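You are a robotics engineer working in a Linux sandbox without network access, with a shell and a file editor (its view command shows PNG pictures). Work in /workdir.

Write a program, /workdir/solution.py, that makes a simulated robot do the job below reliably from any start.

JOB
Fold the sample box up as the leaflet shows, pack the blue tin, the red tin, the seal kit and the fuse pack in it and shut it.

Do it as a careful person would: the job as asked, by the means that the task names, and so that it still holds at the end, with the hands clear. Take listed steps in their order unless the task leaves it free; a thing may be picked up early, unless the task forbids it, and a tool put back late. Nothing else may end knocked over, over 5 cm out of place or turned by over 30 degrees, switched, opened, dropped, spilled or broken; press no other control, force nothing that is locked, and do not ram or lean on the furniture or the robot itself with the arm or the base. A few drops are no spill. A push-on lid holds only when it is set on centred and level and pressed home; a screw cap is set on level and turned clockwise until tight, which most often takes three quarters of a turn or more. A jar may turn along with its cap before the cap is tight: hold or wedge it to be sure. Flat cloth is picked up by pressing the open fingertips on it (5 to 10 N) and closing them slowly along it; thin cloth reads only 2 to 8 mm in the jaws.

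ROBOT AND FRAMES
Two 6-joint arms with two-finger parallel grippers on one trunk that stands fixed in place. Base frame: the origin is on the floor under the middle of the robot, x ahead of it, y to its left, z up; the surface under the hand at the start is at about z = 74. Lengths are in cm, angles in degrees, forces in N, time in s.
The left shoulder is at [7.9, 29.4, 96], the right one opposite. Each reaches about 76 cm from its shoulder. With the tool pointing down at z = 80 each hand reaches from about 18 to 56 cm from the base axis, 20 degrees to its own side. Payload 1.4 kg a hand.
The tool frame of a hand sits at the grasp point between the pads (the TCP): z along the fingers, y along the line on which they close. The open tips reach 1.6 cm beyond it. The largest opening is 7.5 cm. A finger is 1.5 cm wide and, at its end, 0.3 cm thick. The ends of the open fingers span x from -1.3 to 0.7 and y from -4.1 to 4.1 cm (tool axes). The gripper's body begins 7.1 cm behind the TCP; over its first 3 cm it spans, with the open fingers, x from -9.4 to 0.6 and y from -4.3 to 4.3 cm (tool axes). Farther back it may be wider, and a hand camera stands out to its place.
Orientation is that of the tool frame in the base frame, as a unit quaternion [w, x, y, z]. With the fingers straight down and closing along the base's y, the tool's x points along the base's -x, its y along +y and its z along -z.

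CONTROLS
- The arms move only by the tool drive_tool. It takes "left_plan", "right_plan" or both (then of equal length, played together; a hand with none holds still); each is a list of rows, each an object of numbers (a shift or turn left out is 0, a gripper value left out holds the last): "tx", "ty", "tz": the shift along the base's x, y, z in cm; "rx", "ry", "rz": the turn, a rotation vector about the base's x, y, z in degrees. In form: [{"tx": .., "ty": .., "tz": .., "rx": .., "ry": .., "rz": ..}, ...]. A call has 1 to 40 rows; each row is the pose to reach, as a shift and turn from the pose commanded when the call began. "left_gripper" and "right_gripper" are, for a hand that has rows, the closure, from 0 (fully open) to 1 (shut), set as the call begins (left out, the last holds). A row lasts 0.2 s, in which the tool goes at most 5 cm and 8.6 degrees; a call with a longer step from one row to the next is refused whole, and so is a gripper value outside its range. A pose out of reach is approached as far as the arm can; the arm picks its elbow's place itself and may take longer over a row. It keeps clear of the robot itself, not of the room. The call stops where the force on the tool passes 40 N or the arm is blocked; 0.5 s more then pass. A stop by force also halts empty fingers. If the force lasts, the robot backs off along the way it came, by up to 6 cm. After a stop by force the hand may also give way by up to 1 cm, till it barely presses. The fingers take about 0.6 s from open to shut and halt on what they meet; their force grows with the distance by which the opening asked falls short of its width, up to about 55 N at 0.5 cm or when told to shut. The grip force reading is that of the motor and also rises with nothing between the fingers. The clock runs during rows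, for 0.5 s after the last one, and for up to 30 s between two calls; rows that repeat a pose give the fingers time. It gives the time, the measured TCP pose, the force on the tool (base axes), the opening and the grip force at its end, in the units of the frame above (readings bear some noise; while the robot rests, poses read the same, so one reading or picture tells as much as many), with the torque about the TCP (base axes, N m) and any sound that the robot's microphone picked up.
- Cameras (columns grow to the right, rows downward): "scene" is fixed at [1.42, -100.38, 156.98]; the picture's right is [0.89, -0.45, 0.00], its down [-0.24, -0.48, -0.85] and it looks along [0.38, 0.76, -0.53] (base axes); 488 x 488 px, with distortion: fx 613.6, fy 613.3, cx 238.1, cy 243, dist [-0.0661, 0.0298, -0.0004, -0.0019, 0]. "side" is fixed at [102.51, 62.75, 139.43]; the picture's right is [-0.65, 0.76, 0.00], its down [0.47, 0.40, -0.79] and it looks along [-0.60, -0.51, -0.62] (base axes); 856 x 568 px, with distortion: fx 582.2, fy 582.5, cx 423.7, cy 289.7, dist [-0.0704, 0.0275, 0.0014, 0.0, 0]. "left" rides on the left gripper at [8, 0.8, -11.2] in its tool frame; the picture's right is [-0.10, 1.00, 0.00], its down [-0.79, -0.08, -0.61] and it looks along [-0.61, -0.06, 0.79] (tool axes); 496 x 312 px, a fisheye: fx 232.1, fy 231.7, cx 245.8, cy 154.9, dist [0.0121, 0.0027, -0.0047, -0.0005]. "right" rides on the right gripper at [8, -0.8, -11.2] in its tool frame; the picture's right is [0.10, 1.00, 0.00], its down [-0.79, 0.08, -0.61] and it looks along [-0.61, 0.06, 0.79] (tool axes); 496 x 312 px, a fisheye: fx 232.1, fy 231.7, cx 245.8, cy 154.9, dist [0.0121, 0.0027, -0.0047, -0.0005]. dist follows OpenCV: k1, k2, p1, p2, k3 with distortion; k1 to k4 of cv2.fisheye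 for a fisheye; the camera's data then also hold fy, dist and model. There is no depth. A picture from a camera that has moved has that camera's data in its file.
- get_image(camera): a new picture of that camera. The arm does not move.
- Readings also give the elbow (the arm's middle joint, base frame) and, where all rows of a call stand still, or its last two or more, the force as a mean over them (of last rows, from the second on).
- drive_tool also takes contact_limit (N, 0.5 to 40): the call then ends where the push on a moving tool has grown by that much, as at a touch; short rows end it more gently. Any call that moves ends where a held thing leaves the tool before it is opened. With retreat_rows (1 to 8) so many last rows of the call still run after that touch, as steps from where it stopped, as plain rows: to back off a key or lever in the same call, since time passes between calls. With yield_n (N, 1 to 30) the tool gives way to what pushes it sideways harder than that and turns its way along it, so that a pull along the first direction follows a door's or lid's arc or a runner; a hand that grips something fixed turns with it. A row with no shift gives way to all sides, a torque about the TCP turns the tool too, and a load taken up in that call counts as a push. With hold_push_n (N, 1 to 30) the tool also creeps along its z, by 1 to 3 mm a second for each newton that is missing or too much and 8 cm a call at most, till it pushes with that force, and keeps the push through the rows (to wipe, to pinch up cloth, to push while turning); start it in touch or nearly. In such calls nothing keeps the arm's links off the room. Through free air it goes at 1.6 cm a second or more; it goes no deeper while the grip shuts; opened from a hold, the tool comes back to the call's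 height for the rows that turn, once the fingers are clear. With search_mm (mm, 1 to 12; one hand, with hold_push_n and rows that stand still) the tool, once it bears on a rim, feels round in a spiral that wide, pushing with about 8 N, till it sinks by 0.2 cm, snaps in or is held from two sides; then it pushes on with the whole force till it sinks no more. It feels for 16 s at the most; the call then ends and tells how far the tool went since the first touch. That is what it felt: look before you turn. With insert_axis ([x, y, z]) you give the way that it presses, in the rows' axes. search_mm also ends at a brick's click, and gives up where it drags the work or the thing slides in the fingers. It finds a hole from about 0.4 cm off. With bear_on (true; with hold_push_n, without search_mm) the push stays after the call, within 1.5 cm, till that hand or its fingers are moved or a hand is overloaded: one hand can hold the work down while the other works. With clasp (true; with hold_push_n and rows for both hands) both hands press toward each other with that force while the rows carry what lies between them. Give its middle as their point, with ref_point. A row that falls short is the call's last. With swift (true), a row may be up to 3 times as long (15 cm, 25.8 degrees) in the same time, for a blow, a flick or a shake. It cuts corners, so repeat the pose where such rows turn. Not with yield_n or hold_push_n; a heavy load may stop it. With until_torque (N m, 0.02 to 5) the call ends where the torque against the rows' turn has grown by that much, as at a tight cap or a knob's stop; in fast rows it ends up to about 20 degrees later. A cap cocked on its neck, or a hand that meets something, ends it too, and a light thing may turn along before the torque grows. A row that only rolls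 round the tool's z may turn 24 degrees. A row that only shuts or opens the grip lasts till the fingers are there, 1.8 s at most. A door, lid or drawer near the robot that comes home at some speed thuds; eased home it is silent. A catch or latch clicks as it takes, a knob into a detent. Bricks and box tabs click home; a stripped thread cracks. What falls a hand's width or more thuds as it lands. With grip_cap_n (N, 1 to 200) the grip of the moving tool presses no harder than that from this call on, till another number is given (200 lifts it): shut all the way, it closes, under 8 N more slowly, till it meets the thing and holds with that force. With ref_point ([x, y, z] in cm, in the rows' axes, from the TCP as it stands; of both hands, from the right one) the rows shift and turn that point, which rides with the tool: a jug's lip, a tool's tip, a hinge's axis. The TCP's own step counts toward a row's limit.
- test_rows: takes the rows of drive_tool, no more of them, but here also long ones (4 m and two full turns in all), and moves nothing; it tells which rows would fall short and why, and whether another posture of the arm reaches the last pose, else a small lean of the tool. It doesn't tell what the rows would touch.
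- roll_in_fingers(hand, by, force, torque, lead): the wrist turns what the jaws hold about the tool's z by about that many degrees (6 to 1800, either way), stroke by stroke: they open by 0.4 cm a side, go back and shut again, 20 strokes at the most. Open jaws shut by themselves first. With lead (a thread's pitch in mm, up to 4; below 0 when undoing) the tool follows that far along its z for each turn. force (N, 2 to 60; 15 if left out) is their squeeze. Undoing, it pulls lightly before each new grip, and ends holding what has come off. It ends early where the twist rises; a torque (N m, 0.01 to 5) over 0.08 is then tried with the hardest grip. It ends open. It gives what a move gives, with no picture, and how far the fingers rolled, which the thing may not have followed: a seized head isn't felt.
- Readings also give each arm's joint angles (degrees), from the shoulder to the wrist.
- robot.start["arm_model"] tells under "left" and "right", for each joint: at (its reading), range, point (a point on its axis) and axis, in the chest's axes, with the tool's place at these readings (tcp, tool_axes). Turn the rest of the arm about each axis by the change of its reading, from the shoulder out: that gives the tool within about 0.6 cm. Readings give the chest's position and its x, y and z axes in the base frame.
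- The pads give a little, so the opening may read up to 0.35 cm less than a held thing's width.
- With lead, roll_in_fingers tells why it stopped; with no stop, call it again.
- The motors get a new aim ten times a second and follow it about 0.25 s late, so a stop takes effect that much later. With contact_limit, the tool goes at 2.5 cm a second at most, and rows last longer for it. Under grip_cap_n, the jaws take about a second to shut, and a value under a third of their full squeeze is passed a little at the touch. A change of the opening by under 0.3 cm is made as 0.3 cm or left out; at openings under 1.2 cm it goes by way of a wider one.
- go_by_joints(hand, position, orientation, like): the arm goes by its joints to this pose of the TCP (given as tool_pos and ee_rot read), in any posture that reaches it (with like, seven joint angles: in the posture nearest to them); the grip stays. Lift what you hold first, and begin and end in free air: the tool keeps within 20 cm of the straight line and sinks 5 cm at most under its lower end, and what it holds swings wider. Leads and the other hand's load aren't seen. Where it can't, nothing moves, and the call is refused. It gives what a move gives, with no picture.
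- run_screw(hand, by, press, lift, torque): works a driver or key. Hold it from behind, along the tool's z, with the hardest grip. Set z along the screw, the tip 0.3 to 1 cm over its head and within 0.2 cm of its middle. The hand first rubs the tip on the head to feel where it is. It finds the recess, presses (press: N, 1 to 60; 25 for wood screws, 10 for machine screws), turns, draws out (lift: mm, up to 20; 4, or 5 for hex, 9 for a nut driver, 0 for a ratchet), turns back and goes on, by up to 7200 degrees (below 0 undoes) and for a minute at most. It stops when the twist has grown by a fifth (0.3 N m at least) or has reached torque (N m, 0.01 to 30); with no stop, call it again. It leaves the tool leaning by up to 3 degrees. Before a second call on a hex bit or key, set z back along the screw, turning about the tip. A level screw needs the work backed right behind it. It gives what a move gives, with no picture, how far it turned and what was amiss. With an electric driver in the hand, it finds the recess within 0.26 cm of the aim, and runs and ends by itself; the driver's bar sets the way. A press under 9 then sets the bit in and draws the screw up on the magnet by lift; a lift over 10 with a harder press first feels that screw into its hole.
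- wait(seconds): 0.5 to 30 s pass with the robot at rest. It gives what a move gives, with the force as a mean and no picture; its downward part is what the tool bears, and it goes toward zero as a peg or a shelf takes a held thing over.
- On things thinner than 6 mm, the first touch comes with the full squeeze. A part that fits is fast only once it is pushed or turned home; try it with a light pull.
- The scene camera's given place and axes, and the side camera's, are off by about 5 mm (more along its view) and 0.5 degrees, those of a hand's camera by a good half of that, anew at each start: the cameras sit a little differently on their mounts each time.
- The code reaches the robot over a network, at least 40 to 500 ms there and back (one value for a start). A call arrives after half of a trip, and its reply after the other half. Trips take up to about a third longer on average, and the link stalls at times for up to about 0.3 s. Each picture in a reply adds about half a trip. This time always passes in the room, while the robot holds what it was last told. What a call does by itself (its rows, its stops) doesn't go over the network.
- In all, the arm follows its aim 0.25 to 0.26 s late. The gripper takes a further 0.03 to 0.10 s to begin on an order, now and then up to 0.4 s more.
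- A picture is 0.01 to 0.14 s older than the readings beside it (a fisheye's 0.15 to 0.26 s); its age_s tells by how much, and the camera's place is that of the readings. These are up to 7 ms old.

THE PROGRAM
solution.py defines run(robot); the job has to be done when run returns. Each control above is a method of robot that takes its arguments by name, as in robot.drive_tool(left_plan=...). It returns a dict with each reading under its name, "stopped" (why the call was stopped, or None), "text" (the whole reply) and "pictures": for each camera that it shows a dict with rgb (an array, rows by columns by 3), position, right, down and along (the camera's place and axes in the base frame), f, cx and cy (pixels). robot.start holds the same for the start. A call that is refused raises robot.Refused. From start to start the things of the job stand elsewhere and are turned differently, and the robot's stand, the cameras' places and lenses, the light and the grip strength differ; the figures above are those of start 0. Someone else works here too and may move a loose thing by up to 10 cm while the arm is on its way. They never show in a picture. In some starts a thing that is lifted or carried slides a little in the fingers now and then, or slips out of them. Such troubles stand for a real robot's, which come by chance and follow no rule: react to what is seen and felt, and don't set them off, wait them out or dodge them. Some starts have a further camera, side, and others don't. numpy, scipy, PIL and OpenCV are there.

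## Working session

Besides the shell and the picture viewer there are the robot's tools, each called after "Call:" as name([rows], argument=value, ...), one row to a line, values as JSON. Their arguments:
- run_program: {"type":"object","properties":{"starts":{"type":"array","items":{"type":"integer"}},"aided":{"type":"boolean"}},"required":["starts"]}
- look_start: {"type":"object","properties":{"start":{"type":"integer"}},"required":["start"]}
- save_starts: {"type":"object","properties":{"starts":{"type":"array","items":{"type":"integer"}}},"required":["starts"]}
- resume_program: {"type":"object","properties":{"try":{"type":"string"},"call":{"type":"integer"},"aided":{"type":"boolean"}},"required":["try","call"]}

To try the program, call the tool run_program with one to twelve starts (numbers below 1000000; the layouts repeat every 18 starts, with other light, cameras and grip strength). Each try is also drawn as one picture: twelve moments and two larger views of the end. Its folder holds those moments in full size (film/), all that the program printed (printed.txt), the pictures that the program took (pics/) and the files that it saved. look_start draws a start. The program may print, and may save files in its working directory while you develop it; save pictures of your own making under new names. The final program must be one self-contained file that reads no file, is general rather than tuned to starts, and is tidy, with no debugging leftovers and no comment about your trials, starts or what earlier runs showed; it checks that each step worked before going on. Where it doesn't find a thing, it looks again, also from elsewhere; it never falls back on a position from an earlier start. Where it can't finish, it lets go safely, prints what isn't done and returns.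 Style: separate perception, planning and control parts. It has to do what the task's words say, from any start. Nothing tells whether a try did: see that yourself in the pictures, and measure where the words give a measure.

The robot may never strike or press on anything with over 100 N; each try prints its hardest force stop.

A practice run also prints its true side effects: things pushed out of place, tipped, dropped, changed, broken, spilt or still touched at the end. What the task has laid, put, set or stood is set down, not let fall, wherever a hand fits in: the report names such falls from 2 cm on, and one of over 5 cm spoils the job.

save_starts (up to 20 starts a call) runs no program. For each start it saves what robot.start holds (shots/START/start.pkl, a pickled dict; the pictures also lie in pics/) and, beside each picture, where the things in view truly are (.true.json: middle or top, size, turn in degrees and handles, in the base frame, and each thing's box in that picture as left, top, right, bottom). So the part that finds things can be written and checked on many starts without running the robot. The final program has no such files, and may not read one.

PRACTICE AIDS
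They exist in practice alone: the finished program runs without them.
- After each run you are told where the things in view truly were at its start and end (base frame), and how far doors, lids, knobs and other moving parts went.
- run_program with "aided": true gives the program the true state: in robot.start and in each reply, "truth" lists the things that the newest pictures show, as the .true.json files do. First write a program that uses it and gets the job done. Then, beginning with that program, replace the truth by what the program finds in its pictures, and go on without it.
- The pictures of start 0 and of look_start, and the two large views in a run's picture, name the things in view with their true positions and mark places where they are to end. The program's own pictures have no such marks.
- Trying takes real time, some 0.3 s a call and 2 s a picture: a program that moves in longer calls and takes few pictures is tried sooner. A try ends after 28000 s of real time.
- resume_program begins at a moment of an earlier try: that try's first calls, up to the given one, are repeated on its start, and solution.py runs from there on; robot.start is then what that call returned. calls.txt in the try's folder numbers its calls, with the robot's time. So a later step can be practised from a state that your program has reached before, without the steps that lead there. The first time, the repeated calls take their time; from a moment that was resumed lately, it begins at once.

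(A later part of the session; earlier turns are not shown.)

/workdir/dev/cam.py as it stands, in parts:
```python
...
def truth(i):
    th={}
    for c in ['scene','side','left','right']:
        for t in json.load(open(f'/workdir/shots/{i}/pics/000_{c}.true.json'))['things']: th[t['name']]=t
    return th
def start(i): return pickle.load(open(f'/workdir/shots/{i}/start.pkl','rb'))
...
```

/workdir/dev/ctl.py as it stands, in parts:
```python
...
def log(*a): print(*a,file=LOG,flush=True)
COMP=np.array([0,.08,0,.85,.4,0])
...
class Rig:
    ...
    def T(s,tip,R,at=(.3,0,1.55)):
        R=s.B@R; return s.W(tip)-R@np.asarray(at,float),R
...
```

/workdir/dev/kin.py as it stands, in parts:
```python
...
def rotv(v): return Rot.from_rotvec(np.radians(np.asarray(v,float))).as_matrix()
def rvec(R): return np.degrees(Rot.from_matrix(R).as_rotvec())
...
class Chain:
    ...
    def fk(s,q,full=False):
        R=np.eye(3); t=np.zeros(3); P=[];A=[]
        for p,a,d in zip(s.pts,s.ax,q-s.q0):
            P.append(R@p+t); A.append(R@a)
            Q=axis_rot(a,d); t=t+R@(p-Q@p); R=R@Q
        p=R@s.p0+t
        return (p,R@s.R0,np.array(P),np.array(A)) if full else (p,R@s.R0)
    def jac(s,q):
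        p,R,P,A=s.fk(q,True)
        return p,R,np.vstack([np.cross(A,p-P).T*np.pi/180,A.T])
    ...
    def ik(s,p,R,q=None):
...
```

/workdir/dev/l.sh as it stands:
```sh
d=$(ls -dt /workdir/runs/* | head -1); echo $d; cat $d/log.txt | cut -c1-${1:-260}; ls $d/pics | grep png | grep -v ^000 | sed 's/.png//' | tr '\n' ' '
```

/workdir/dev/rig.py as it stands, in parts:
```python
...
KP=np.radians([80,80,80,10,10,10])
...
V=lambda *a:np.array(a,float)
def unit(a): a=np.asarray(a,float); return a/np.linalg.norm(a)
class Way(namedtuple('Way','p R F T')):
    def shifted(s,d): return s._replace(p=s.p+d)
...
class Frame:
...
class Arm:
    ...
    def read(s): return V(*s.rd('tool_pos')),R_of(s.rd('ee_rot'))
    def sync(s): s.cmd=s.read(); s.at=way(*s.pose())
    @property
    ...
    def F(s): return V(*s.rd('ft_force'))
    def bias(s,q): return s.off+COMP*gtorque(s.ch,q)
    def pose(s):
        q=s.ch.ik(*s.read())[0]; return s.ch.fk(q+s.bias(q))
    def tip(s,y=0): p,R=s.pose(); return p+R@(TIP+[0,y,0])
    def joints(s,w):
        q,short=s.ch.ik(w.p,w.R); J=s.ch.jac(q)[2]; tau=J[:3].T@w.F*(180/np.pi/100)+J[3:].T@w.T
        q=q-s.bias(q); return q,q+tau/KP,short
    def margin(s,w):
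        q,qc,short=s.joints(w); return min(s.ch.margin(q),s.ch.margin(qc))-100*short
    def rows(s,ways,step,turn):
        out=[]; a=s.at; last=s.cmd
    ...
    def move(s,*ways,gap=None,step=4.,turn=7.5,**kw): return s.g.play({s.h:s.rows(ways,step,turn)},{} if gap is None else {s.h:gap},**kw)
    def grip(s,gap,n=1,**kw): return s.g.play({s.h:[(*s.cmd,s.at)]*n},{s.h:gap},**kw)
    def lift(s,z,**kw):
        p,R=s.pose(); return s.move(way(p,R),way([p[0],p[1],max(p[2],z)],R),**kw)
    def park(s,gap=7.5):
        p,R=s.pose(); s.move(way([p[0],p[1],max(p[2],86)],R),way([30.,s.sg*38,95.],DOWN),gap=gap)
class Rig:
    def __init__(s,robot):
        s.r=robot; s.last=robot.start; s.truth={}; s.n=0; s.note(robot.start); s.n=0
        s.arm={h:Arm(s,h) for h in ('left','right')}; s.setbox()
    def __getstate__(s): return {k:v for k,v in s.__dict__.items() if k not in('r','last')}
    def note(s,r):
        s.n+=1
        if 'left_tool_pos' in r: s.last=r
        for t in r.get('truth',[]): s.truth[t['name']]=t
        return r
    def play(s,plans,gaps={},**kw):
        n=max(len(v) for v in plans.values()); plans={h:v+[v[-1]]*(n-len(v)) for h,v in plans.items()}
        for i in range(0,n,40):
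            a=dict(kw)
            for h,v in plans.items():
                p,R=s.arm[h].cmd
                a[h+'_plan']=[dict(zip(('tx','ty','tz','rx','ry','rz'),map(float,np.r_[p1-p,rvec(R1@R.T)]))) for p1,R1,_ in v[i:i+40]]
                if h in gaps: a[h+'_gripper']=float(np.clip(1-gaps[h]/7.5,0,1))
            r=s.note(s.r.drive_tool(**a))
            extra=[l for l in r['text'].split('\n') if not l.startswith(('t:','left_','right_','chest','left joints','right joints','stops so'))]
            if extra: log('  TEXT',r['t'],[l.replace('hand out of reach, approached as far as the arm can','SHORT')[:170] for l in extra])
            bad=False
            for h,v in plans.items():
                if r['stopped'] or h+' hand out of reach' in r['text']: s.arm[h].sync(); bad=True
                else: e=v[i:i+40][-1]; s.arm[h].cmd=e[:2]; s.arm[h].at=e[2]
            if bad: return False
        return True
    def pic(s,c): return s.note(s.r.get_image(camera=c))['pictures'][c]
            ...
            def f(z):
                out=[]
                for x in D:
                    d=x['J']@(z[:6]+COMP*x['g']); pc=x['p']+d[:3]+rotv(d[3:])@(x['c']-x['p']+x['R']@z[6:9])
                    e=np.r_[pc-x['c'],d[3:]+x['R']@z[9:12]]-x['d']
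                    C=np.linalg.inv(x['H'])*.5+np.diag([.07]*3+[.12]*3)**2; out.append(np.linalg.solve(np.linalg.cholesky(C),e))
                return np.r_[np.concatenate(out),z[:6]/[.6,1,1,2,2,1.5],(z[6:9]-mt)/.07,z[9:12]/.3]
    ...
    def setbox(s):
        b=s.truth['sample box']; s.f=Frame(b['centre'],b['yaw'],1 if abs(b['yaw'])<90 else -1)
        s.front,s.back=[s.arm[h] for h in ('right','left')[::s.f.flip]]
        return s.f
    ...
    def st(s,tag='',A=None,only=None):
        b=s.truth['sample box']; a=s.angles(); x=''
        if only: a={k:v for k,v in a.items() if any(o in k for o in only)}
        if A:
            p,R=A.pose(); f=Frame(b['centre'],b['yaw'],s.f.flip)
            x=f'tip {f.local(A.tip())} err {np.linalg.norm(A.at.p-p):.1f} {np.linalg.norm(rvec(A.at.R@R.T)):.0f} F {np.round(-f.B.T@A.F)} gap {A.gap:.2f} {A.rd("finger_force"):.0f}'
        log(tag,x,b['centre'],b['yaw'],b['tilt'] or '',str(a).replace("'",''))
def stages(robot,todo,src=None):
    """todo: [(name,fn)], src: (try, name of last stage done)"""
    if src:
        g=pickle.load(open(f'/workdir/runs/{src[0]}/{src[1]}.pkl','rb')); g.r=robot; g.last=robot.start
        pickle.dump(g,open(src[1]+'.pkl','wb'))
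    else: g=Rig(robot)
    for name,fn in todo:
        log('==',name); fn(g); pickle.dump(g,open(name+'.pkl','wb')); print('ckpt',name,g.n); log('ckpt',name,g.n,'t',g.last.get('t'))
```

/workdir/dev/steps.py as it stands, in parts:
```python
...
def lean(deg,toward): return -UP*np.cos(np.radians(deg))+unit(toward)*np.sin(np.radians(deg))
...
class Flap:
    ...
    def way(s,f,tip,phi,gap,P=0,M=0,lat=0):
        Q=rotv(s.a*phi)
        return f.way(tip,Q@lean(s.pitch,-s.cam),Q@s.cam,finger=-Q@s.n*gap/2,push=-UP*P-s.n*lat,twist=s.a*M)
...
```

View /workdir/view/a.png

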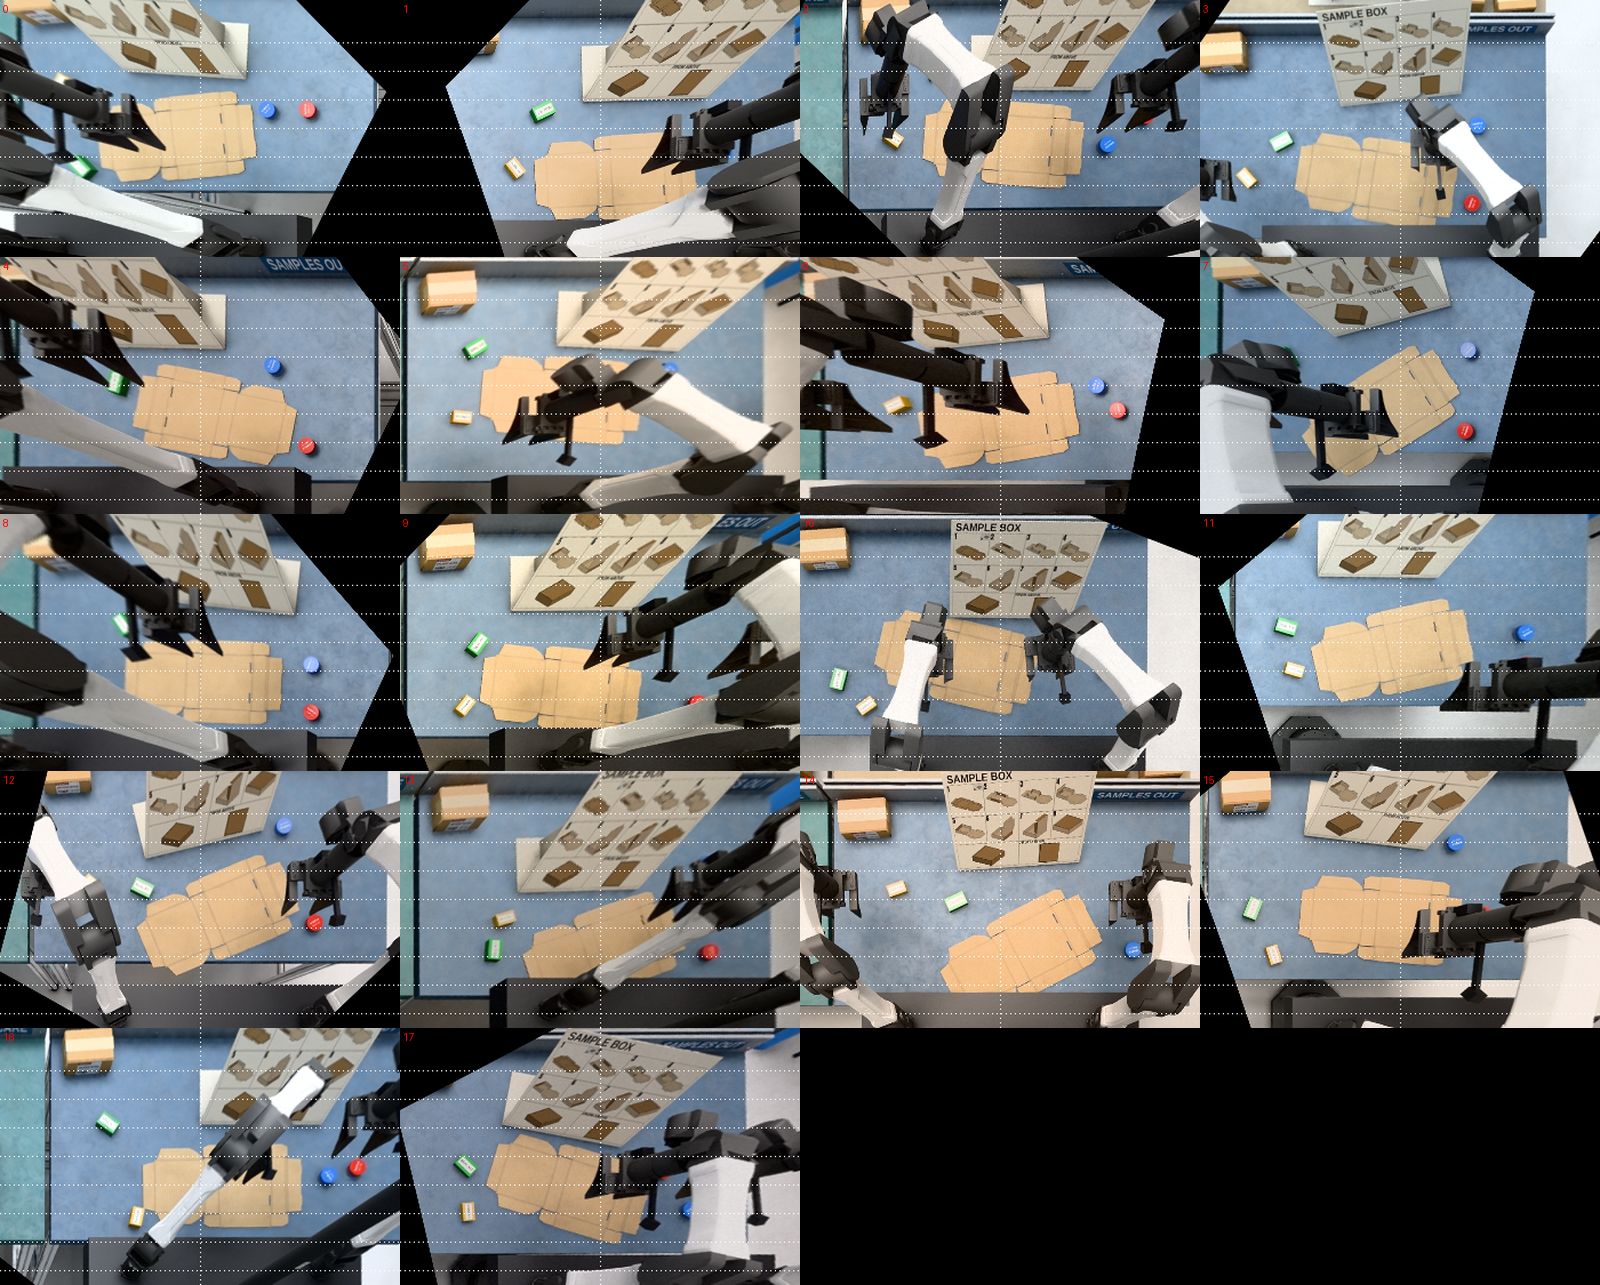

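```bash
cat > /workdir/solution.py <<'E'
import sys; sys.path.insert(0,'/workdir/dev')
from steps import *
def test(g,ws):
    a={}
    for A,w in ws:
        p,R=A.cmd; a[A.h+'_plan']=[dict(zip(('tx','ty','tz','rx','ry','rz'),map(float,np.r_[w.p-p,rvec(w.R@R.T)])))]
    return g.r.test_rows(**a)
def run(robot):
    g=Rig(robot); A=g.arm['right']; g.arm['left'].park(); A.move(way([34,-10,86],rotv([0,0,90])@DOWN)); f=Frame((0,0),0,1)
    r=test(g,[(A,f.way([15,-4,0],lean(0,VV),-VV))]); log({k:v for k,v in r.items() if k!='truth'})
    for y in (0,-8,-18):
      for pitch in (0,22):
        for phi in (-15,0,25):
          out=[]
          for z in (-3,0,6):
            Q=rotv([0,phi,0]); lo,hi=12,30
            for _ in range(5):
                x=(lo+hi)/2; r=test(g,[(A,f.way([x,y,z],Q@lean(pitch,VV),-Q@VV))])
                if 'body' in r['text']: lo=x
                else: hi=x
            out.append(hi)
          log(y,pitch,phi,out)
E
```

```text
(no output)
```

Call:
run_program(starts=[6], aided=true)

```text
start 6: the program ran to its end; ended at 100 s after 273 calls; force stops 0; side effects: none; picture: runs/017_start6/film.png
truly, at the start (base frame, cm): sample box middle [39.1, -6.4, 74.1], turned 10.0 degrees; blue tin middle [49.8, -34.0, 74.9], turned -15.0 degrees; sample box inside top [39.0, -6.2, 74.3], turned 10.0 degrees; red tin middle [41.3, -41.3, 74.9], turned -170.0 degrees; seal kit middle [56.4, 25.5, 74.9], turned 14.0 degrees; fuse pack middle [43.1, 35.6, 74.9], turned 116.0 degrees; sample box inner wall middle [41.9, -23.3, 74.1], turned to 0.0 degrees (shut 90.0, open 0.0); sample box back wall middle [37.1, 5.1, 74.1], turned to -0.0 degrees (shut 90.0, open 0.0); sample box lid middle [35.3, 16.0, 74.1], turned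 to 0.0 degrees (shut 90.0, open 0.0); sample box wall top middle [41.4, -20.6, 74.1], turned to -0.0 degrees (shut 90.0, open 0.0); sample box left lid wing middle [24.3, 14.5, 74.1], turned to 0.0 degrees (shut 90.0, open 0.0); sample box front wall middle [41.0, -17.9, 74.1], turned to -0.0 degrees (shut 90.0, open 0.0); sample box left back ear middle [25.2, 3.0, 74.1], turned to 0.0 degrees (shut 90.0, open 0.0); sample box left front ear middle [29.1, -20.0, 74.1], turned to -0.0 degrees (shut 90.0, open 0.0); sample box right lid wing middle [46.2, 18.2, 74.1], turned to 0.0 degrees (shut 90.0, open 0.0); sample box lid flap middle [33.5, 26.5, 74.1], turned to 0.0 degrees (shut 90.0, open 0.0)
truly, at the end (base frame, cm): sample box middle [39.1, -6.4, 74.1], turned 10.0 degrees; blue tin middle [49.8, -34.0, 74.9], turned -15.0 degrees; sample box inside top [39.0, -6.2, 74.3], turned 10.0 degrees; red tin middle [41.3, -41.3, 74.9], turned -170.0 degrees; seal kit middle [56.4, 25.5, 74.9], turned 14.0 degrees; fuse pack middle [43.1, 35.6, 74.9], turned 116.0 degrees; sample box left side middle [27.1, -8.4, 74.1], turned to 0.0 degrees (shut 90.0, open 0.0); sample box front wall middle [41.0, -17.9, 74.1], turned to -0.0 degrees (shut 90.0, open 0.0); sample box left front ear middle [29.1, -20.0, 74.1], turned to -0.0 degrees (shut 90.0, open 0.0); sample box wall top middle [41.4, -20.6, 74.1], turned to -0.0 degrees (shut 90.0, open 0.0); sample box inner wall middle [41.9, -23.3, 74.1], turned to 0.0 degrees (shut 90.0, open 0.0); sample box back wall middle [37.1, 5.1, 74.1], turned to -0.0 degrees (shut 90.0, open 0.0); sample box left back ear middle [25.2, 3.0, 74.1], turned to 0.0 degrees (shut 90.0, open 0.0); sample box right side middle [51.0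, -4.4, 74.1], turned to 0.0 degrees (shut 90.0, open 0.0); sample box right front ear middle [52.9, -16.0, 74.1], turned to -0.0 degrees (shut 90.0, open 0.0); sample box lid flap middle [33.5, 26.5, 74.1], turned to 0.0 degrees (shut 90.0, open 0.0)
truly, parts that move: sample box inner wall turns from 90 (shut) to 0 (open) degrees: 0 at the start, 0 to 0 on the way, 0 at the end; sample box back wall turns from 90 (shut) to 0 (open) degrees: -0 at the start, -0 to -0 on the way, -0 at the end; sample box lid turns from 90 (shut) to 0 (open) degrees: 0 at the start, 0 to 0 on the way, 0 at the end; sample box wall top turns from 90 (shut) to 0 (open) degrees: -0 at the start, -0 to -0 on the way, -0 at the end; sample box left lid wing turns from 90 (shut) to 0 (open) degrees: 0 at the start, 0 to 0 on the way, 0 at the end; sample box front wall turns from 90 (shut) to 0 (open) degrees: -0 at the start, -0 to -0 on the way, -0 at the end; sample box left back ear turns from 90 (shut) to 0 (open) degrees: 0 at the start, 0 to 0 on the way, 0 at the end; sample box left front ear turns from 90 (shut) to 0 (open) degrees: -0 at the start, -0 to -0 on the way, -0 at the end
```

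```bash
cd /workdir/dev; sh l.sh 900
```

```text
/workdir/runs/017_start6
{'stopped': None, 'text': "right hand would fall short: row 1 (row 1: the arm would meet the robot's body; short by 9.3 cm and 0.0 degrees; no clear posture reaches the last pose from here)", 'right hand would fall short': "row 1 (row 1: the arm would meet the robot's body; short by 9.3 cm and 0.0 degrees; no clear posture reaches the last pose from here)", 'pictures': {}}
0 0 -15 [23.25, 24.9375, 24.375]
0 0 0 [22.6875, 22.6875, 22.125]
0 0 25 [19.3125, 19.3125, 19.875]
0 22 -15 [25.5, 25.5, 24.375]
0 22 0 [22.6875, 22.6875, 22.125]
0 22 25 [19.3125, 19.3125, 19.875]
-8 0 -15 [23.25, 24.9375, 24.375]
-8 0 0 [22.6875, 22.6875, 22.125]
-8 0 25 [19.3125, 19.3125, 20.4375]
-8 22 -15 [25.5, 25.5, 24.375]
-8 22 0 [22.6875, 22.6875, 22.125]
-8 22 25 [19.3125, 19.3125, 20.4375]
-18 0 -15 [23.25, 24.9375, 24.375]
-18 0 0 [22.6875, 22.6875, 22.125]
-18 0 25 [19.3125, 19.3125, 19.875]
-18 22 -15 [25.5, 25.5, 24.375]
-18 22 0 [22.6875, 22.6875, 22.125]
-18 22 25 [19.3125, 19.3125, 19.875]
```

```bash
cd /workdir/dev; python3 - <<'E'
s=open('rig.py').read()
s=s.replace("""        q=s.ch.ik(*s.read())[0]; return s.ch.fk(q+s.bias(q))
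""","""        q=s.ch.ik(*s.read())[0]; return s.ch.fk(q+s.bias(q)-COMP*s.load(q,getattr(s,'at',None)))
    def load(s,q,w):
        if w is None or not(w.F.any() or w.T.any()): return np.zeros(6)
        J=s.ch.jac(q)[2]; return J[:3].T@w.F*(180/np.pi/100)+J[3:].T@w.T
""").replace("""        q,short=s.ch.ik(w.p,w.R); J=s.ch.jac(q)[2]; tau=J[:3].T@w.F*(180/np.pi/100)+J[3:].T@w.T
        q=q-s.bias(q); return q,q+tau/KP,short
    def margin(s,w):
        q,qc,short=s.joints(w); return min(s.ch.margin(q),s.ch.margin(qc))-100*short
""","""        q,short=s.ch.ik(w.p,w.R); tau=s.load(q,w)
        q=q-s.bias(q)+COMP*tau; return q,q+tau/KP,short
    def check(s,w):
        q,qc,short=s.joints(w); p,R=s.ch.fk(qc); H=p+HULL@R.T; low=H[:,2]<100
        return min(s.ch.margin(q),s.ch.margin(qc),q[2]-12,3*((H[low,0].min() if low.any() else 99)-16))-100*short,np.linalg.norm(p-w.p)
    def margin(s,w): return s.check(w)[0]
""").replace("def sync(s): s.cmd=s.read(); s.at=way(*s.pose())","def sync(s): s.cmd=s.read(); s.at=None; s.at=way(*s.pose())")
s=s.replace("class Way(","HULL=np.array([[.6,4.1,1.6],[.6,-4.1,1.6],[.6,7,-7],[.6,-7,-7],[-9.4,5,-6],[-9.4,-5,-6],[9.5,0,-11.2],[-4.4,4,-18],[-4.4,-4,-18],[0,0,-18],[-8.8,0,-18]])\nclass Way(",1)
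open('rig.py','w').write(s)
E
cat > steps.py <<'E'
from rig import *
U=V(1,0,0); VV=V(0,1,0)
def lean(deg,toward): return -UP*np.cos(np.radians(deg))+unit(toward)*np.sin(np.radians(deg))
def crease_moment(th,length): return .000835*length*(8+.38*th if th>13 else th)
class Flap:
    def __init__(s,c,n,L,length,cam,pitch,P=24):
        s.c=V(*c,.3); s.n=np.asarray(n,float); s.L=L; s.length=length; s.a=np.cross(s.n,UP); s.cam=np.asarray(cam,float); s.pitch=pitch; s.P=P
        s.seat=s.c-s.n*.8; s.gap=L+1.7
    def way(s,f,tip,phi,gap,P=0,M=0,lat=0):
        Q=rotv(s.a*phi)
        return f.way(tip,Q@lean(s.pitch,-s.cam),Q@s.cam,finger=-Q@s.n*gap/2,push=-UP*P-s.n*lat,twist=s.a*M)
    def rad(s,th,r): return s.c-UP*.15+r*(s.n*np.cos(np.radians(th))+UP*np.sin(np.radians(th)))
    def hover(s,f,h): return s.way(f,s.seat+UP*h,-2,s.gap)
    def press(s,f): return s.way(f,s.seat,-2,s.gap,s.P,-.2)
    def rock(s,f,phi,gap): return s.way(f,s.seat,phi,gap,s.P,min(.3,phi*.02),2)
    def bend(s,f,th,load=1): return s.way(f,s.rad(th,1.5),th-90,0,7*load,crease_moment(th,s.length)*load)
    def keys(s,f): return [s.hover(f,6),s.press(f),s.rock(f,28,5),s.bend(f,142),s.bend(f,80,0)]
def rate(A,ways):
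    c=np.array([A.check(w) for w in ways]); return c[:,1].max()+3*max(0,7-c[:,0].min())
def plan_side(g,f,signs):
    out=[]
    for s in signs:
        for A,cam in ((g.front,-VV),(g.back,VV)):
            for v in (-5,0,5):
                for pitch in (0,10,20,30):
                    fl=Flap((9.65*s,v),U*s,4.93,17.6,cam,pitch,22); out.append((rate(A,fl.keys(f))+abs(v)*.1,s,A,fl))
    return min(out,key=lambda x:x[0])
def prise(g,A,fl,phis,first,only,cap=18):
    f=g.setbox()
    if first: A.move(fl.hover(f,8),gap=fl.gap)
    A.move(fl.hover(f,1.2),gap=fl.gap)
    A.move(fl.hover(f,0),fl.press(f),step=1.5); g.st('down',A,only)
    A.grip(fl.L-1.3,grip_cap_n=cap); g.st('squeeze',A,only)
    for phi in phis:
        A.move(fl.rock(f,phi,A.gap),gap=fl.L-1.3,step=1,turn=3); g.st(phi,A,only)
    return f
def raise_side(g,A,fl,only):
    f=prise(g,A,fl,(8,16,22,28),True,only)
    A.move(fl.way(f,fl.seat,10,fl.gap,3),gap=fl.gap); g.st('open',A,only)
    f=prise(g,A,fl,(8,16,24,30),False,only)
    A.move(fl.way(f,fl.rad(75,1.5),15,2.5,8,.4),gap=0,grip_cap_n=40); g.st('pinch',A,only)
    for th in (105,120,132,142):
        A.move(fl.bend(f,th),step=1.5,turn=4); g.st(th,A,only)
    A.move(fl.bend(f,110,.5),fl.bend(f,80,0),step=1.5); g.st('back',A,only)
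def slide(g,A,fl,xy,yaw):
    f=g.setbox(); p,R=A.pose(); to=Frame(xy,yaw if f.flip>0 else 180+yaw,f.flip); Q=to.B@f.B.T
    A.move(way(to.o+Q@(p-f.o),Q@R),step=1.5,turn=3); g.st('slid',A)
    A.grip(2.5); A.lift(84); g.st('done',A)
def side1(g):
    c,s,A,fl=plan_side(g,g.setbox(),(1,-1)); log('plan',c,s,A.h,fl.c,fl.pitch); g.s=s
    raise_side(g,A,fl,['side','ear']); slide(g,A,fl,(41 if s>0 else 35,-7),0); g.A=A
def side2(g):
    c,s,A,fl=plan_side(g,g.setbox(),(-g.s,)); log('plan',c,s,A.h,fl.c,fl.pitch)
    if A is not g.A: g.A.park()
    raise_side(g,A,fl,['side','ear']); slide(g,A,fl,(38,-6),0)
E
cat > t.py <<'E'
from steps import *
class R_: pass
for i in range(18):
    r=R_(); r.start=start(i); r.start['truth']=list(truth(i).values()); g=Rig(r)
    for s in(1,-1):
        c,s,A,fl=plan_side(g,g.f,(s,)); print(i,g.f.o[:2],g.f.yaw,round(c,1),s,A.h,fl.c[1],fl.pitch,end=' | ')
    print()
E
time python3 t.py
cat > ../solution.py <<'E'
import sys; sys.path.insert(0,'/workdir/dev')
from steps import *
def run(robot):
    stages(robot,[('side1',side1),('side2',side2)],('016_start6','cal'))
E
```

```text
0 [46.   0.4] 6.0 367.7 1 left 5.0 30 | 0 [46.   0.4] 6.0 60.6 -1 left 5.0 30 | 
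1 [ 33.1 -12.1] 4.0 11.0 1 right 0.0 0 | 1 [ 33.1 -12.1] 4.0 62.7 -1 right -5.0 0 | 
2 [44.  -8.6] -5.0 16.8 1 right -5.0 20 | 2 [44.  -8.6] -5.0 37.4 -1 right -5.0 30 | 
3 [31.2  0.7] -9.0 9.5 1 right -5.0 0 | 3 [31.2  0.7] -9.0 72.1 -1 left 5.0 0 | 
4 [40.9  2.1] 169.0 16.0 1 right 5.0 20 | 4 [40.9  2.1] 169.0 25.0 -1 right -5.0 30 | 
5 [45.   7.1] -4.0 528.5 1 left 5.0 30 | 5 [45.   7.1] -4.0 96.2 -1 left 5.0 30 | 
6 [39.1 -6.4] 10.0 15.5 1 right -5.0 10 | 6 [39.1 -6.4] 10.0 38.2 -1 left -5.0 30 | 
7 [45.2  0.2] 32.0 12.2 1 left 5.0 10 | 7 [45.2  0.2] 32.0 7.5 -1 left 5.0 10 | 
8 [36.  -8.8] -2.0 11.2 1 right 0.0 0 | 8 [36.  -8.8] -2.0 40.6 -1 right -5.0 0 | 
9 [32.8  6.7] -6.0 11.1 1 left 0.0 0 | 9 [32.8  6.7] -6.0 62.1 -1 left 5.0 0 | 
10 [41.3  8.3] -13.0 18.6 1 right -5.0 30 | 10 [41.3  8.3] -13.0 24.0 -1 right -5.0 20 | 
11 [47.6 -4.5] 13.0 551.8 1 left 5.0 30 | 11 [47.6 -4.5] 13.0 40.7 -1 left 5.0 30 | 
12 [ 45.6 -13.4] 23.0 52.0 1 left 5.0 30 | 12 [ 45.6 -13.4] 23.0 14.8 -1 left 5.0 30 | 
13 [35.5 -8.9] 19.0 11.7 1 left 5.0 10 | 13 [35.5 -8.9] 19.0 38.0 -1 right -5.0 30 | 
14 [ 33.7 -14. ] 28.0 10.6 1 left 5.0 10 | 14 [ 33.7 -14. ] 28.0 38.3 -1 right -5.0 30 | 
15 [42.4  0.7] -5.0 18.5 1 right -5.0 30 | 15 [42.4  0.7] -5.0 24.7 -1 right 0.0 30 | 
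16 [ 41.  -14.6] 1.0 13.9 1 right -5.0 0 | 16 [ 41.  -14.6] 1.0 30.9 -1 right 5.0 30 | 
17 [37.8  4.7] -17.0 12.3 1 right -5.0 10 | 17 [37.8  4.7] -17.0 36.7 -1 right -5.0 10 | 
real	0m6.739s
user	0m6.693s
sys	0m0.113s
```

Call:
resume_program(try="016_start6", call=19, aided=true)

```text
start 6: the program ran to its end; ended at 144 s after 51 calls; force stops 2, the hardest at 44 N; side effects: none; picture: runs/018_start6/film.png
truly, at the start (base frame, cm): sample box middle [39.1, -6.4, 74.1], turned 10.0 degrees; blue tin middle [49.8, -34.0, 74.9], turned -15.0 degrees; sample box inside top [39.0, -6.2, 74.3], turned 10.0 degrees; red tin middle [41.3, -41.3, 74.9], turned -170.0 degrees; seal kit middle [56.4, 25.5, 74.9], turned 14.0 degrees; fuse pack middle [43.1, 35.6, 74.9], turned 116.0 degrees; sample box inner wall middle [41.9, -23.3, 74.1], turned to 0.0 degrees (shut 90.0, open 0.0); sample box back wall middle [37.1, 5.1, 74.1], turned to -0.0 degrees (shut 90.0, open 0.0); sample box lid middle [35.3, 16.0, 74.1], turned to 0.0 degrees (shut 90.0, open 0.0); sample box wall top middle [41.4, -20.6, 74.1], turned to -0.0 degrees (shut 90.0, open 0.0); sample box left lid wing middle [24.3, 14.5, 74.1], turned to 0.0 degrees (shut 90.0, open 0.0); sample box front wall middle [41.0, -17.9, 74.1], turned to -0.0 degrees (shut 90.0, open 0.0); sample box left back ear middle [25.2, 3.0, 74.1], turned to 0.0 degrees (shut 90.0, open 0.0); sample box left front ear middle [29.1, -20.0, 74.1], turned to -0.0 degrees (shut 90.0, open 0.0); sample box right lid wing middle [46.2, 18.2, 74.1], turned to 0.0 degrees (shut 90.0, open 0.0); sample box lid flap middle [33.5, 26.5, 74.1], turned to 0.0 degrees (shut 90.0, open 0.0)
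truly, at the end (base frame, cm): sample box middle [40.3, -6.5, 74.2], turned 8.0 degrees; blue tin middle [49.8, -34.0, 74.9], turned -15.0 degrees; sample box inside top [40.3, -6.3, 74.3], turned 8.0 degrees; red tin middle [41.3, -41.3, 74.9], turned -170.0 degrees; seal kit middle [56.4, 25.5, 74.9], turned 14.0 degrees; fuse pack middle [43.1, 35.6, 74.9], turned 116.0 degrees; sample box right side middle [52.2, -4.9, 74.8], turned to 15.1 degrees (shut 90.0, open 0.0); sample box right front ear middle [53.8, -16.5, 74.8], turned to -0.0 degrees (shut 90.0, open 0.0); sample box left side middle [28.3, -8.1, 74.2], turned to -0.0 degrees (shut 90.0, open 0.0); sample box left back ear middle [26.8, 3.4, 74.2], turned to 0.1 degrees (shut 90.0, open 0.0); sample box front wall middle [41.8, -18.0, 74.2], turned to 0.0 degrees (shut 90.0, open 0.0); sample box wall top middle [42.2, -20.8, 74.2], turned to -0.0 degrees (shut 90.0, open 0.0); sample box back wall middle [38.8, 5.1, 74.2], turned to -0.0 degrees (shut 90.0, open 0.0); sample box inner wall middle [42.6, -23.5, 74.2], turned to 0.0 degrees (shut 90.0, open 0.0); sample box right back ear middle [50.7, 6.6, 74.8], turned to 0.0 degrees (shut 90.0, open 0.0); sample box left front ear middle [29.9, -19.7, 74.2], turned to 0.4 degrees (shut 90.0, open 0.0)
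truly, parts that move: sample box inner wall turns from 90 (shut) to 0 (open) degrees: 0 at the start, 0 to 0 on the way, 0 at the end; sample box back wall turns from 90 (shut) to 0 (open) degrees: -0 at the start, -0 to 1.4 on the way, -0 at the end; sample box lid turns from 90 (shut) to 0 (open) degrees: 0 at the start, 0 to 0 on the way, 0 at the end; sample box wall top turns from 90 (shut) to 0 (open) degrees: -0 at the start, -0 to -0 on the way, -0 at the end; sample box left lid wing turns from 90 (shut) to 0 (open) degrees: 0 at the start, 0 to 0 on the way, 0 at the end; sample box front wall turns from 90 (shut) to 0 (open) degrees: -0 at the start, -0 to 0.8 on the way, 0 at the end; sample box left back ear turns from 90 (shut) to 0 (open) degrees: 0 at the start, 0 to 0.1 on the way, 0.1 at the end; sample box left front ear turns from 90 (shut) to 0 (open) degrees: -0 at the start, -0 to 0.4 on the way, 0.4 at the end
ckpt side1 44
ckpt side2 70
```

```bash
cd /workdir/dev; sh l.sh 200
```

```text
/workdir/runs/018_start6
== side1
plan 15.842164154305284 1 right [ 9.65 -5.    0.3 ] 10
down tip [12.15 -5.18 -0.05] err 0.3 0 F [ -3.  -1. -20.] gap 6.55 0 [39.1, -6.4, 74.1] 10.0  {}
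squeeze tip [11.67 -5.21 -0.08] err 0.4 1 F [ -2.  -0. -21.] gap 5.04 16 [39.5, -6.4, 74.2] 10.0  {}
8 tip [11.59 -4.97  0.46] err 0.6 1 F [ -5.  -1. -20.] gap 5.00 17 [39.5, -6.4, 74.1] 10.0  {+side: 12}
16 tip [11.84 -4.89  0.93] err 0.9 2 F [ -1.   1. -20.] gap 4.58 15 [39.5, -6.4, 74.1] 10.0  {+side: 20}
  TEXT 57.0 ['stopped in row 3 (right hand): the arm was blocked (hand on something outside); the commanded pose is now the measured one']
22 tip [11.97 -5.22  1.11] err 0.0 0 F [ 4.  2. -6.] gap 3.82 0 [39.4, -6.4, 74.1] 10.0  {+side: 6}
  TEXT 58.3 ['stopped in row 1 (right hand): the held thing left the tool; the commanded pose is now the measured one']
28 tip [11.94 -5.08  1.18] err 0.0 0 F [ 0. -1. -0.] gap 3.55 0 [39.5, -6.4, 74.2] 10.0  {+side: 6}
open tip [12.37 -4.86  0.81] err 0.2 1 F [ 6.  2. -1.] gap 6.64 0 [39.1, -6.3, 74.1] 9.0  {+side: 6}
down tip [12.01 -4.96 -0.06] err 0.4 1 F [  1.  -1. -20.] gap 6.59 0 [39.0, -6.3, 74.2] 9.0  {+side: 6}
squeeze tip [11.61 -5.07 -0.06] err 0.3 0 F [ -3.  -1. -21.] gap 5.12 16 [39.4, -6.3, 74.2] 10.0  {+side: 6}
8 tip [11.75 -4.75  0.47] err 0.8 2 F [ -6.  -1. -19.] gap 4.70 16 [39.4, -6.3, 74.2] 10.0  {+side: 18}
16 tip [11.79 -4.59  0.93] err 1.1 3 F [ -1.   2. -20.] gap 4.58 15 [39.4, -6.3, 74.1] 10.0  {+side: 26}
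  TEXT 76.4 ['stopped in row 3 (right hand): the arm was blocked (hand on something outside); the commanded pose is now the measured one']
24 tip [11.7  -4.9   1.35] err 0.0 0 F [-3.  1. -3.] gap 4.28 6 [39.4, -6.3, 74.1] 10.0  {+side: 35}
  TEXT 81.4 ['stopped in row 18 (right hand): the arm was blocked (hand on something outside); the commanded pose is now the measured one']
30 tip [11.65 -4.81  1.83] err 0.0 0 F [ 2.  1. -3.] gap 3.80 7 [39.5, -6.3, 74.1] 10.0  {+side: 42}
pinch tip [10.46 -4.79  0.45] err 1.6 2 F [ 7.  2. -6.] gap 0.38 0 [39.3, -6.2, 74.2] 10.0  {+side: 13}
105 tip [10.2  -4.77  0.47] err 1.5 1 F [-5. -1. -4.] gap 0.00 37 [39.0, -6.3, 74.2] 10.0  {+side: 13}
120 tip [ 9.83 -4.72  0.55] err 1.1 1 F [-7. -2. -2.] gap 0.00 36 [38.6, -6.3, 74.2] 9.0  {+side: 14}
132 tip [ 9.5  -4.68  0.42] err 0.9 1 F [-2.  1. -6.] gap 0.00 36 [38.1, -6.4, 74.2] 8.0  {+side: 15}
142 tip [ 9.45 -4.73  0.4 ] err 0.7 1 F [-1.  0. -5.] gap 0.00 36 [37.9, -6.4, 74.2] 8.0  {+side: 15}
back tip [10.4  -4.64  0.98] err 0.9 1 F [1. 1. 1.] gap 0.00 36 [38.1, -6.3, 74.2] 8.0  {+side: 15}
REACH right [ 51.71 -11.32  76.63] (array([ 21.99,  82.69,  16.02,  85.66,  74.01, -68.6 ]), array([ 21.99,  82.69,  16.02,  85.66,  74.01, -68.6 ]), np.float64(0.37021414300049926))
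  TEXT 92.5 ['right SHORT: row 3 (row 3: joint 4 at its end (1 is at the shoulder); short by 0.7 cm and 2.0 degrees)']
slid tip [12.01 -5.18  1.27] err 0.0 0 F [ 7.  0. -5.] gap 0.00 37 [40.8, -7.0, 74.3] 12.0 1 {+side: 9}
REACH right [52.87 -9.68 84.  ] (array([ 23.63,  74.41,  16.02,  89.23,  75.26, -69.42]), array([ 23.63,  74.41,  16.02,  89.23,  75.26, -69.42]), np.float64(1.320921769641263))
  TEXT 95.1 ['right SHORT: row 2 (row 2: joint 4 at its end (1 is at the shoulder); short by 1.1 cm and 2.0 degrees)']
done tip [10.16 -5.07  0.9 ] err 0.0 0 F [13.  1. -5.] gap 2.48 0 [42.1, -7.5, 74.6] 13.0 3 {back: 1, front: 1, +side: 8}
ckpt side1 44 t 95.1
== side2
plan 23.7518439886886 -1 left [-9.65  0.    0.3 ] 30
REACH right [53.25 -9.83 86.  ] (array([ 23.74,  72.27,  16.02,  90.27,  76.57, -69.02]), array([ 23.74,  72.27,  16.02,  90.27,  76.57, -69.02]), np.float64(1.686289132467305))
  TEXT 96.5 ['right SHORT: row 1 (row 1: joint 4 at its end (1 is at the shoulder); short by 0.9 cm and 1.0 degrees)']
  TEXT 99.8 ['left SHORT: row 12 (row 12: the arm would meet the other arm; short by 3.4 cm and 6.0 degrees)']
  TEXT 100.8 ['left SHORT: row 1 (row 1: the arm would meet the other arm; short by 3.7 cm and 4.0 degrees)']
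  TEXT 101.9 ['left SHORT: row 1 (row 1: the arm would meet the other arm; short by 1.3 cm and 1.0 degrees)']
down tip [-10.42   7.43  10.02] err 0.0 0 F [ 1. -3.  1.] gap 6.59 0 [44.5, -8.3, 74.1] 15.0  {+side: 15}
squeeze tip [-10.32   7.2    9.93] err 0.3 1 F [-2.  4.  0.] gap 3.61 0 [44.5, -8.3, 74.1] 15.0  {+side: 15}
  TEXT 109.2 ['the left forearm leant on something, up to 6 N']
8 tip [-12.02   8.26   0.54] err 7.8 19 F [  2.  -8. -34.] gap 3.55 0 [44.5, -8.4, 74.1] 15.0  {+side: 15}
  TEXT 110.5 ['left SHORT: row 2 (row 2: the arm would meet the other arm; short by 0.8 cm and 3.0 degrees)']
16 tip [-11.96   8.39   0.12] err 0.0 0 F [  1.  -7. -34.] gap 3.55 0 [44.5, -8.4, 74.1] 15.0  {+side: 15}
  TEXT 111.6 ['left SHORT: row 1 (row 1: the arm would meet the other arm; short by 0.8 cm and 1.0 degrees)']
22 tip [-11.95   8.38   0.12] err 0.0 0 F [  2.  -7. -34.] gap 3.55 0 [44.5, -8.4, 74.1] 15.0  {+side: 15}
  TEXT 112.6 ['left SHORT: row 1 (row 1: the arm would meet the other arm; short by 0.9 cm and 2.0 degrees)']
28 tip [-11.95   8.38   0.12] err 0.0 0 F [  1.  -6. -34.] gap 3.55 0 [44.5, -8.4, 74.1] 15.0  {+side: 15}
  TEXT 114.0 ['stopped in row 3 (left hand): the force on the tool passed its limit at 44 N (the readings are from after the stop); the commanded pose is now the measured one']
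open tip [-13.72   8.58   1.67] err 0.0 0 F [ 2. -3. -3.] gap 6.66 0 [44.6, -8.3, 74.2] 15.0  {+side: 15}
  TEXT 115.7 ['the left forearm leant on something, up to 17 N']
  TEXT 118.9 ['the left forearm leant on something, up to 9 N']
down tip [-12.23   1.23   0.28] err 2.8 3 F [ -9.  -2. -28.] gap 6.59 0 [47.4, -7.5, 74.1] 18.0  {+side: 15}
  TEXT 120.2 ['the left forearm leant on something, up to 17 N', 'stopped in row 1 (right hand): the arm was blocked (forearm on the other arm); the commanded pose is now the measured one']
squeeze tip [-11.94   1.38   0.35] err 0.0 0 F [ -0.   1. -10.] gap 5.69 8 [47.3, -7.6, 74.1] 18.0  {+side: 15}
  TEXT 123.8 ['the left forearm leant on something, up to 6 N', 'stopped in row 14 (left hand): the force on the tool passed its limit at 40 N (the readings are from after the stop); the commanded pos
8 tip [-12.53   1.15   0.63] err 0.0 0 F [ 0.  0. -2.] gap 3.61 0 [47.7, -7.5, 74.2] 18.0  {+side: 15}
16 tip [-12.55   1.26   0.92] err 1.3 2 F [  1.  -5. -26.] gap 3.57 0 [47.7, -7.5, 74.2] 18.0  {+side: 15}
  TEXT 128.5 ['left SHORT: row 2 (row 2: the arm would meet the other arm; short by 0.9 cm and 2.0 degrees)']
24 tip [-12.47   1.86   0.34] err 0.0 0 F [  3.  -2. -25.] gap 3.53 0 [47.7, -7.5, 74.2] 18.0  {+side: 15}
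  TEXT 130.3 ['stopped in row 5 (left hand): the arm was blocked (hand on something outside); the commanded pose is now the measured one']
30 tip [-12.42   1.14   1.23] err 0.0 0 F [-5.  5. -3.] gap 3.59 0 [47.7, -7.5, 74.1] 18.0  {+side: 15}
pinch tip [-11.78   1.13   0.81] err 2.1 4 F [ -5.   3. -11.] gap 0.78 0 [46.9, -7.7, 74.1] 18.0  {+side: 15}
105 tip [-11.34   1.22   0.62] err 1.1 2 F [ 1. -2. -7.] gap 0.00 0 [46.5, -7.8, 74.1] 18.0  {+side: 15}
  TEXT 134.3 ['left SHORT: row 3 (row 3: the arm would meet the other arm; short by 0.3 cm and 3.0 degrees)']
120 tip [-11.43   1.5    0.35] err 0.0 0 F [ 1. -1. -7.] gap 0.00 0 [46.5, -7.8, 74.1] 18.0  {+side: 15}
  TEXT 135.4 ['left SHORT: row 1 (row 1: the arm would meet the other arm; short by 0.6 cm and 4.0 degrees)']
132 tip [-11.42   1.5    0.36] err 0.0 0 F [ 2. -1. -7.] gap 0.00 0 [46.5, -7.8, 74.1] 18.0  {+side: 15}
REACH left [37.63 -9.88 76.11] (array([ 35.82,  92.95,  13.09,  78.27,  30.02, -25.88]), array([ 35.82,  95.66,  14.48,  79.27,  31.66, -24.84]), np.float64(0.5943230605578016))
  TEXT 136.4 ['left SHORT: row 1 (row 1: the arm would meet the other arm; short by 0.5 cm and 4.0 degrees)']
142 tip [-11.42   1.5    0.35] err 0.0 0 F [ 1. -2. -6.] gap 0.00 0 [46.5, -7.8, 74.1] 18.0  {+side: 15}
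  TEXT 138.5 ['the left forearm leant on something, up to 19 N']
back tip [-11.47   1.46   0.56] err 2.1 8 F [-9.  1. -6.] gap 0.00 1 [47.2, -7.2, 74.1] 18.0  {+side: 15}
  TEXT 141.0 ['the left forearm leant on something, up to 25 N']
slid tip [-12.68   2.35   0.54] err 2.0 6 F [-4.  5. -4.] gap 0.00 0 [41.0, -6.6, 74.1] 8.0  {+side: 15}
done tip [-13.08   5.59   4.69] err 5.0 8 F [-1. -0.  4.] gap 2.50 0 [40.3, -6.5, 74.2] 8.0  {+side: 15}
ckpt side2 70 t 143.7ls: cannot access '/workdir/runs/018_start6/pics': No such file or directory
```

```bash
cd /workdir/dev; cat > t.py <<'E'
from kin import *; from cam import start
np.set_printoptions(precision=2,suppress=True,linewidth=200)
ch=Chain(start(6),'right')
L=[np.array(l.split()[1:],float) for l in open('../runs/015_start6/joints.txt')]
for v in L[-9:]:
    qc,q,F,T=v[:6],v[6:12],v[12:15],v[15:18]; p,R,P,A=ch.fk(q,True)
    c=np.array([29.3,-8,74.15]); print(q-qc,F,T,'about crease',T+np.cross((p-c)/100,F))
E
python3 t.py
cat > t.py <<'E'
from steps import *
class R_: pass
r=R_(); r.start=start(6); r.start['truth']=list(truth(6).values()); g=Rig(r); A=g.front
for s in (-1,1):
  for yaw in (-20,-10,0,10):
    for cy in (-12,-4,4):
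      row=[]
      for cx in (34,37,40,43):
        f=Frame((cx,cy),yaw,1); best=(0,)
        for v in (-5,0,5):
          for pitch in (0,15,25,35):
            fl=Flap((9.65*s,v),U*s,4.93,17.6,-VV,pitch,20)
            if A.margin(fl.bend(f,80,0))<4: continue
            th=max([0]+[t for t in range(110,150,5) if A.margin(fl.bend(f,t))>3])
            best=max(best,(th,-pitch,v))
        row.append(best)
      print(s,yaw,cy,row)
E
python3 t.py
```

```text
[ 0.73 -5.64 -2.09 11.99 -0.76  1.09] [-0.2  4.  21.5] [ 0.03 -0.4   0.22] about crease [ 0.15 -0.27  0.2 ]
[ 0.91 -5.55 -1.65 12.54 -1.34  1.42] [-4.4 -1.  23.8] [ 0.12 -0.42  0.2 ] about crease [ 0.35 -0.32  0.25]
[ 1.06 -5.47 -1.69 13.13 -1.52  1.27] [-5.2  0.1 22.6] [ 0.19 -0.41  0.19] about crease [ 0.39 -0.35  0.24]
[ 0.51 -2.8  -1.52  5.68 -0.18  0.45] [-0.3 -2.  12.6] [ 0.25 -0.23  0.13] about crease [ 0.49 -0.26  0.13]
[ 0.25 -2.92 -0.97  2.5   1.71  1.05] [-0.6  0.9  9.8] [-0.43 -0.13  0.12] about crease [-0.35 -0.34  0.14]
[ 0.17 -2.3   0.58  2.51  1.44  1.98] [-3.1 -0.9  5. ] [-0.51 -0.05  0.1 ] about crease [-0.46 -0.24  0.1 ]
[ 0.27 -2.28  0.61  1.14  1.71  2.67] [-9.  -2.2  7.5] [-0.22 -1.02  0.1 ] about crease [-0.12 -1.47  0.08]
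[-0.21  2.59 -0.12  0.52 -1.85 -2.28] [3.3 3.2 0. ] [0.03 0.04 0.07] about crease [-0.04  0.11  0.02]
[ 0.03  2.47  1.54 -0.03 -1.7  -2.3 ] [-2.  -3.1 -0.8] [ 0.14 -0.07  0.03] about crease [ 0.37 -0.23  0.08]
-1 -20 -12 [(145, -15, 5), (145, 0, -5), (145, -15, 0), (145, -25, 5)]
-1 -20 -4 [(145, -15, 5), (145, -15, 5), (145, -15, 0), (145, -25, 5)]
-1 -20 4 [(145, -15, 5), (145, -15, 0), (145, -15, -5), (145, -25, 0)]
-1 -10 -12 [(0,), (145, -15, 0), (145, -25, 5), (145, -35, 5)]
-1 -10 -4 [(0,), (145, -15, 0), (145, -25, 0), (145, -35, 5)]
-1 -10 4 [(0,), (145, -15, -5), (145, -25, 0), (145, -35, 0)]
-1 0 -12 [(0,), (145, -25, 5), (145, -35, 5), (140, -35, 5)]
-1 0 -4 [(0,), (145, -25, 0), (145, -35, 5), (140, -35, 5)]
-1 0 4 [(0,), (145, -35, 5), (145, -35, 0), (140, -35, -5)]
-1 10 -12 [(145, -35, -5), (140, -25, 5), (135, -25, 5), (130, -25, 5)]
-1 10 -4 [(145, -35, -5), (140, -35, 5), (135, -35, 5), (130, -35, 5)]
-1 10 4 [(145, -35, -5), (140, -35, 5), (135, -35, 0), (130, -35, 0)]
1 -20 -12 [(145, 0, 5), (145, 0, 5), (145, 0, 0), (145, 0, -5)]
1 -20 -4 [(145, 0, 0), (145, 0, 0), (145, 0, -5), (145, -15, -5)]
1 -20 4 [(145, 0, -5), (145, 0, -5), (145, -15, -5), (145, -15, -5)]
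1 -10 -12 [(145, 0, 5), (145, 0, 0), (145, 0, -5), (145, -15, 0)]
1 -10 -4 [(145, 0, 0), (145, 0, -5), (145, -15, 0), (145, -15, -5)]
1 -10 4 [(145, 0, -5), (145, -15, -5), (145, -15, -5), (145, -25, -5)]
1 0 -12 [(145, 0, 5), (145, 0, 0), (145, 0, -5), (145, -15, -5)]
1 0 -4 [(145, 0, 0), (145, 0, -5), (145, -15, -5), (145, -25, -5)]
1 0 4 [(145, -15, 0), (145, -15, -5), (145, -25, -5), (0,)]
1 10 -12 [(145, 0, 5), (145, 0, 5), (145, 0, -5), (0,)]
1 10 -4 [(145, 0, -5), (145, -15, 0), (145, -25, -5), (0,)]
1 10 4 [(145, -15, -5), (145, -35, 0), (0,), (0,)]
```

```bash
cd /workdir/dev; python3 - <<'E'
s=open('rig.py').read()
s=s.replace("            if bad: return False\n","            if bad:\n                if s.strict and 'left the tool' not in r['text']: raise Stop()\n                return False\n").replace("class Rig:\n","class Stop(Exception): pass\nclass Rig:\n    strict=True\n")
s=s.replace("        log('==',name); fn(g); pickle","        log('==',name)\n        try: fn(g)\n        except Stop: g.st('STOP'); [g.pic(c) for c in('side','scene')]; return\n        pickle")
open('rig.py','w').write(s)
s=open('steps.py').read()
s=s.replace("return .000835*length","return .0006*length").replace("s.P,min(.3,phi*.02),2)","s.P,min(.2,phi*.015),3)")
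open('steps.py','w').write(s)
E
cat > ../solution.py <<'E'
import sys; sys.path.insert(0,'/workdir/dev')
from steps import *
def t(g):
    A=g.front; fl=Flap((9.65,-5),U,4.93,17.6,-VV,10,13); only=['side']
    for k in range(4):
        f=prise(g,A,fl,(7,14,20,26),k==0,only,cap=9)
        A.move(fl.way(f,fl.seat,10,fl.gap,3),gap=fl.gap); g.st('open',A,only)
def run(robot):
    stages(robot,[('t',t)],('016_start6','cal'))
E
```

```text
(no output)
```

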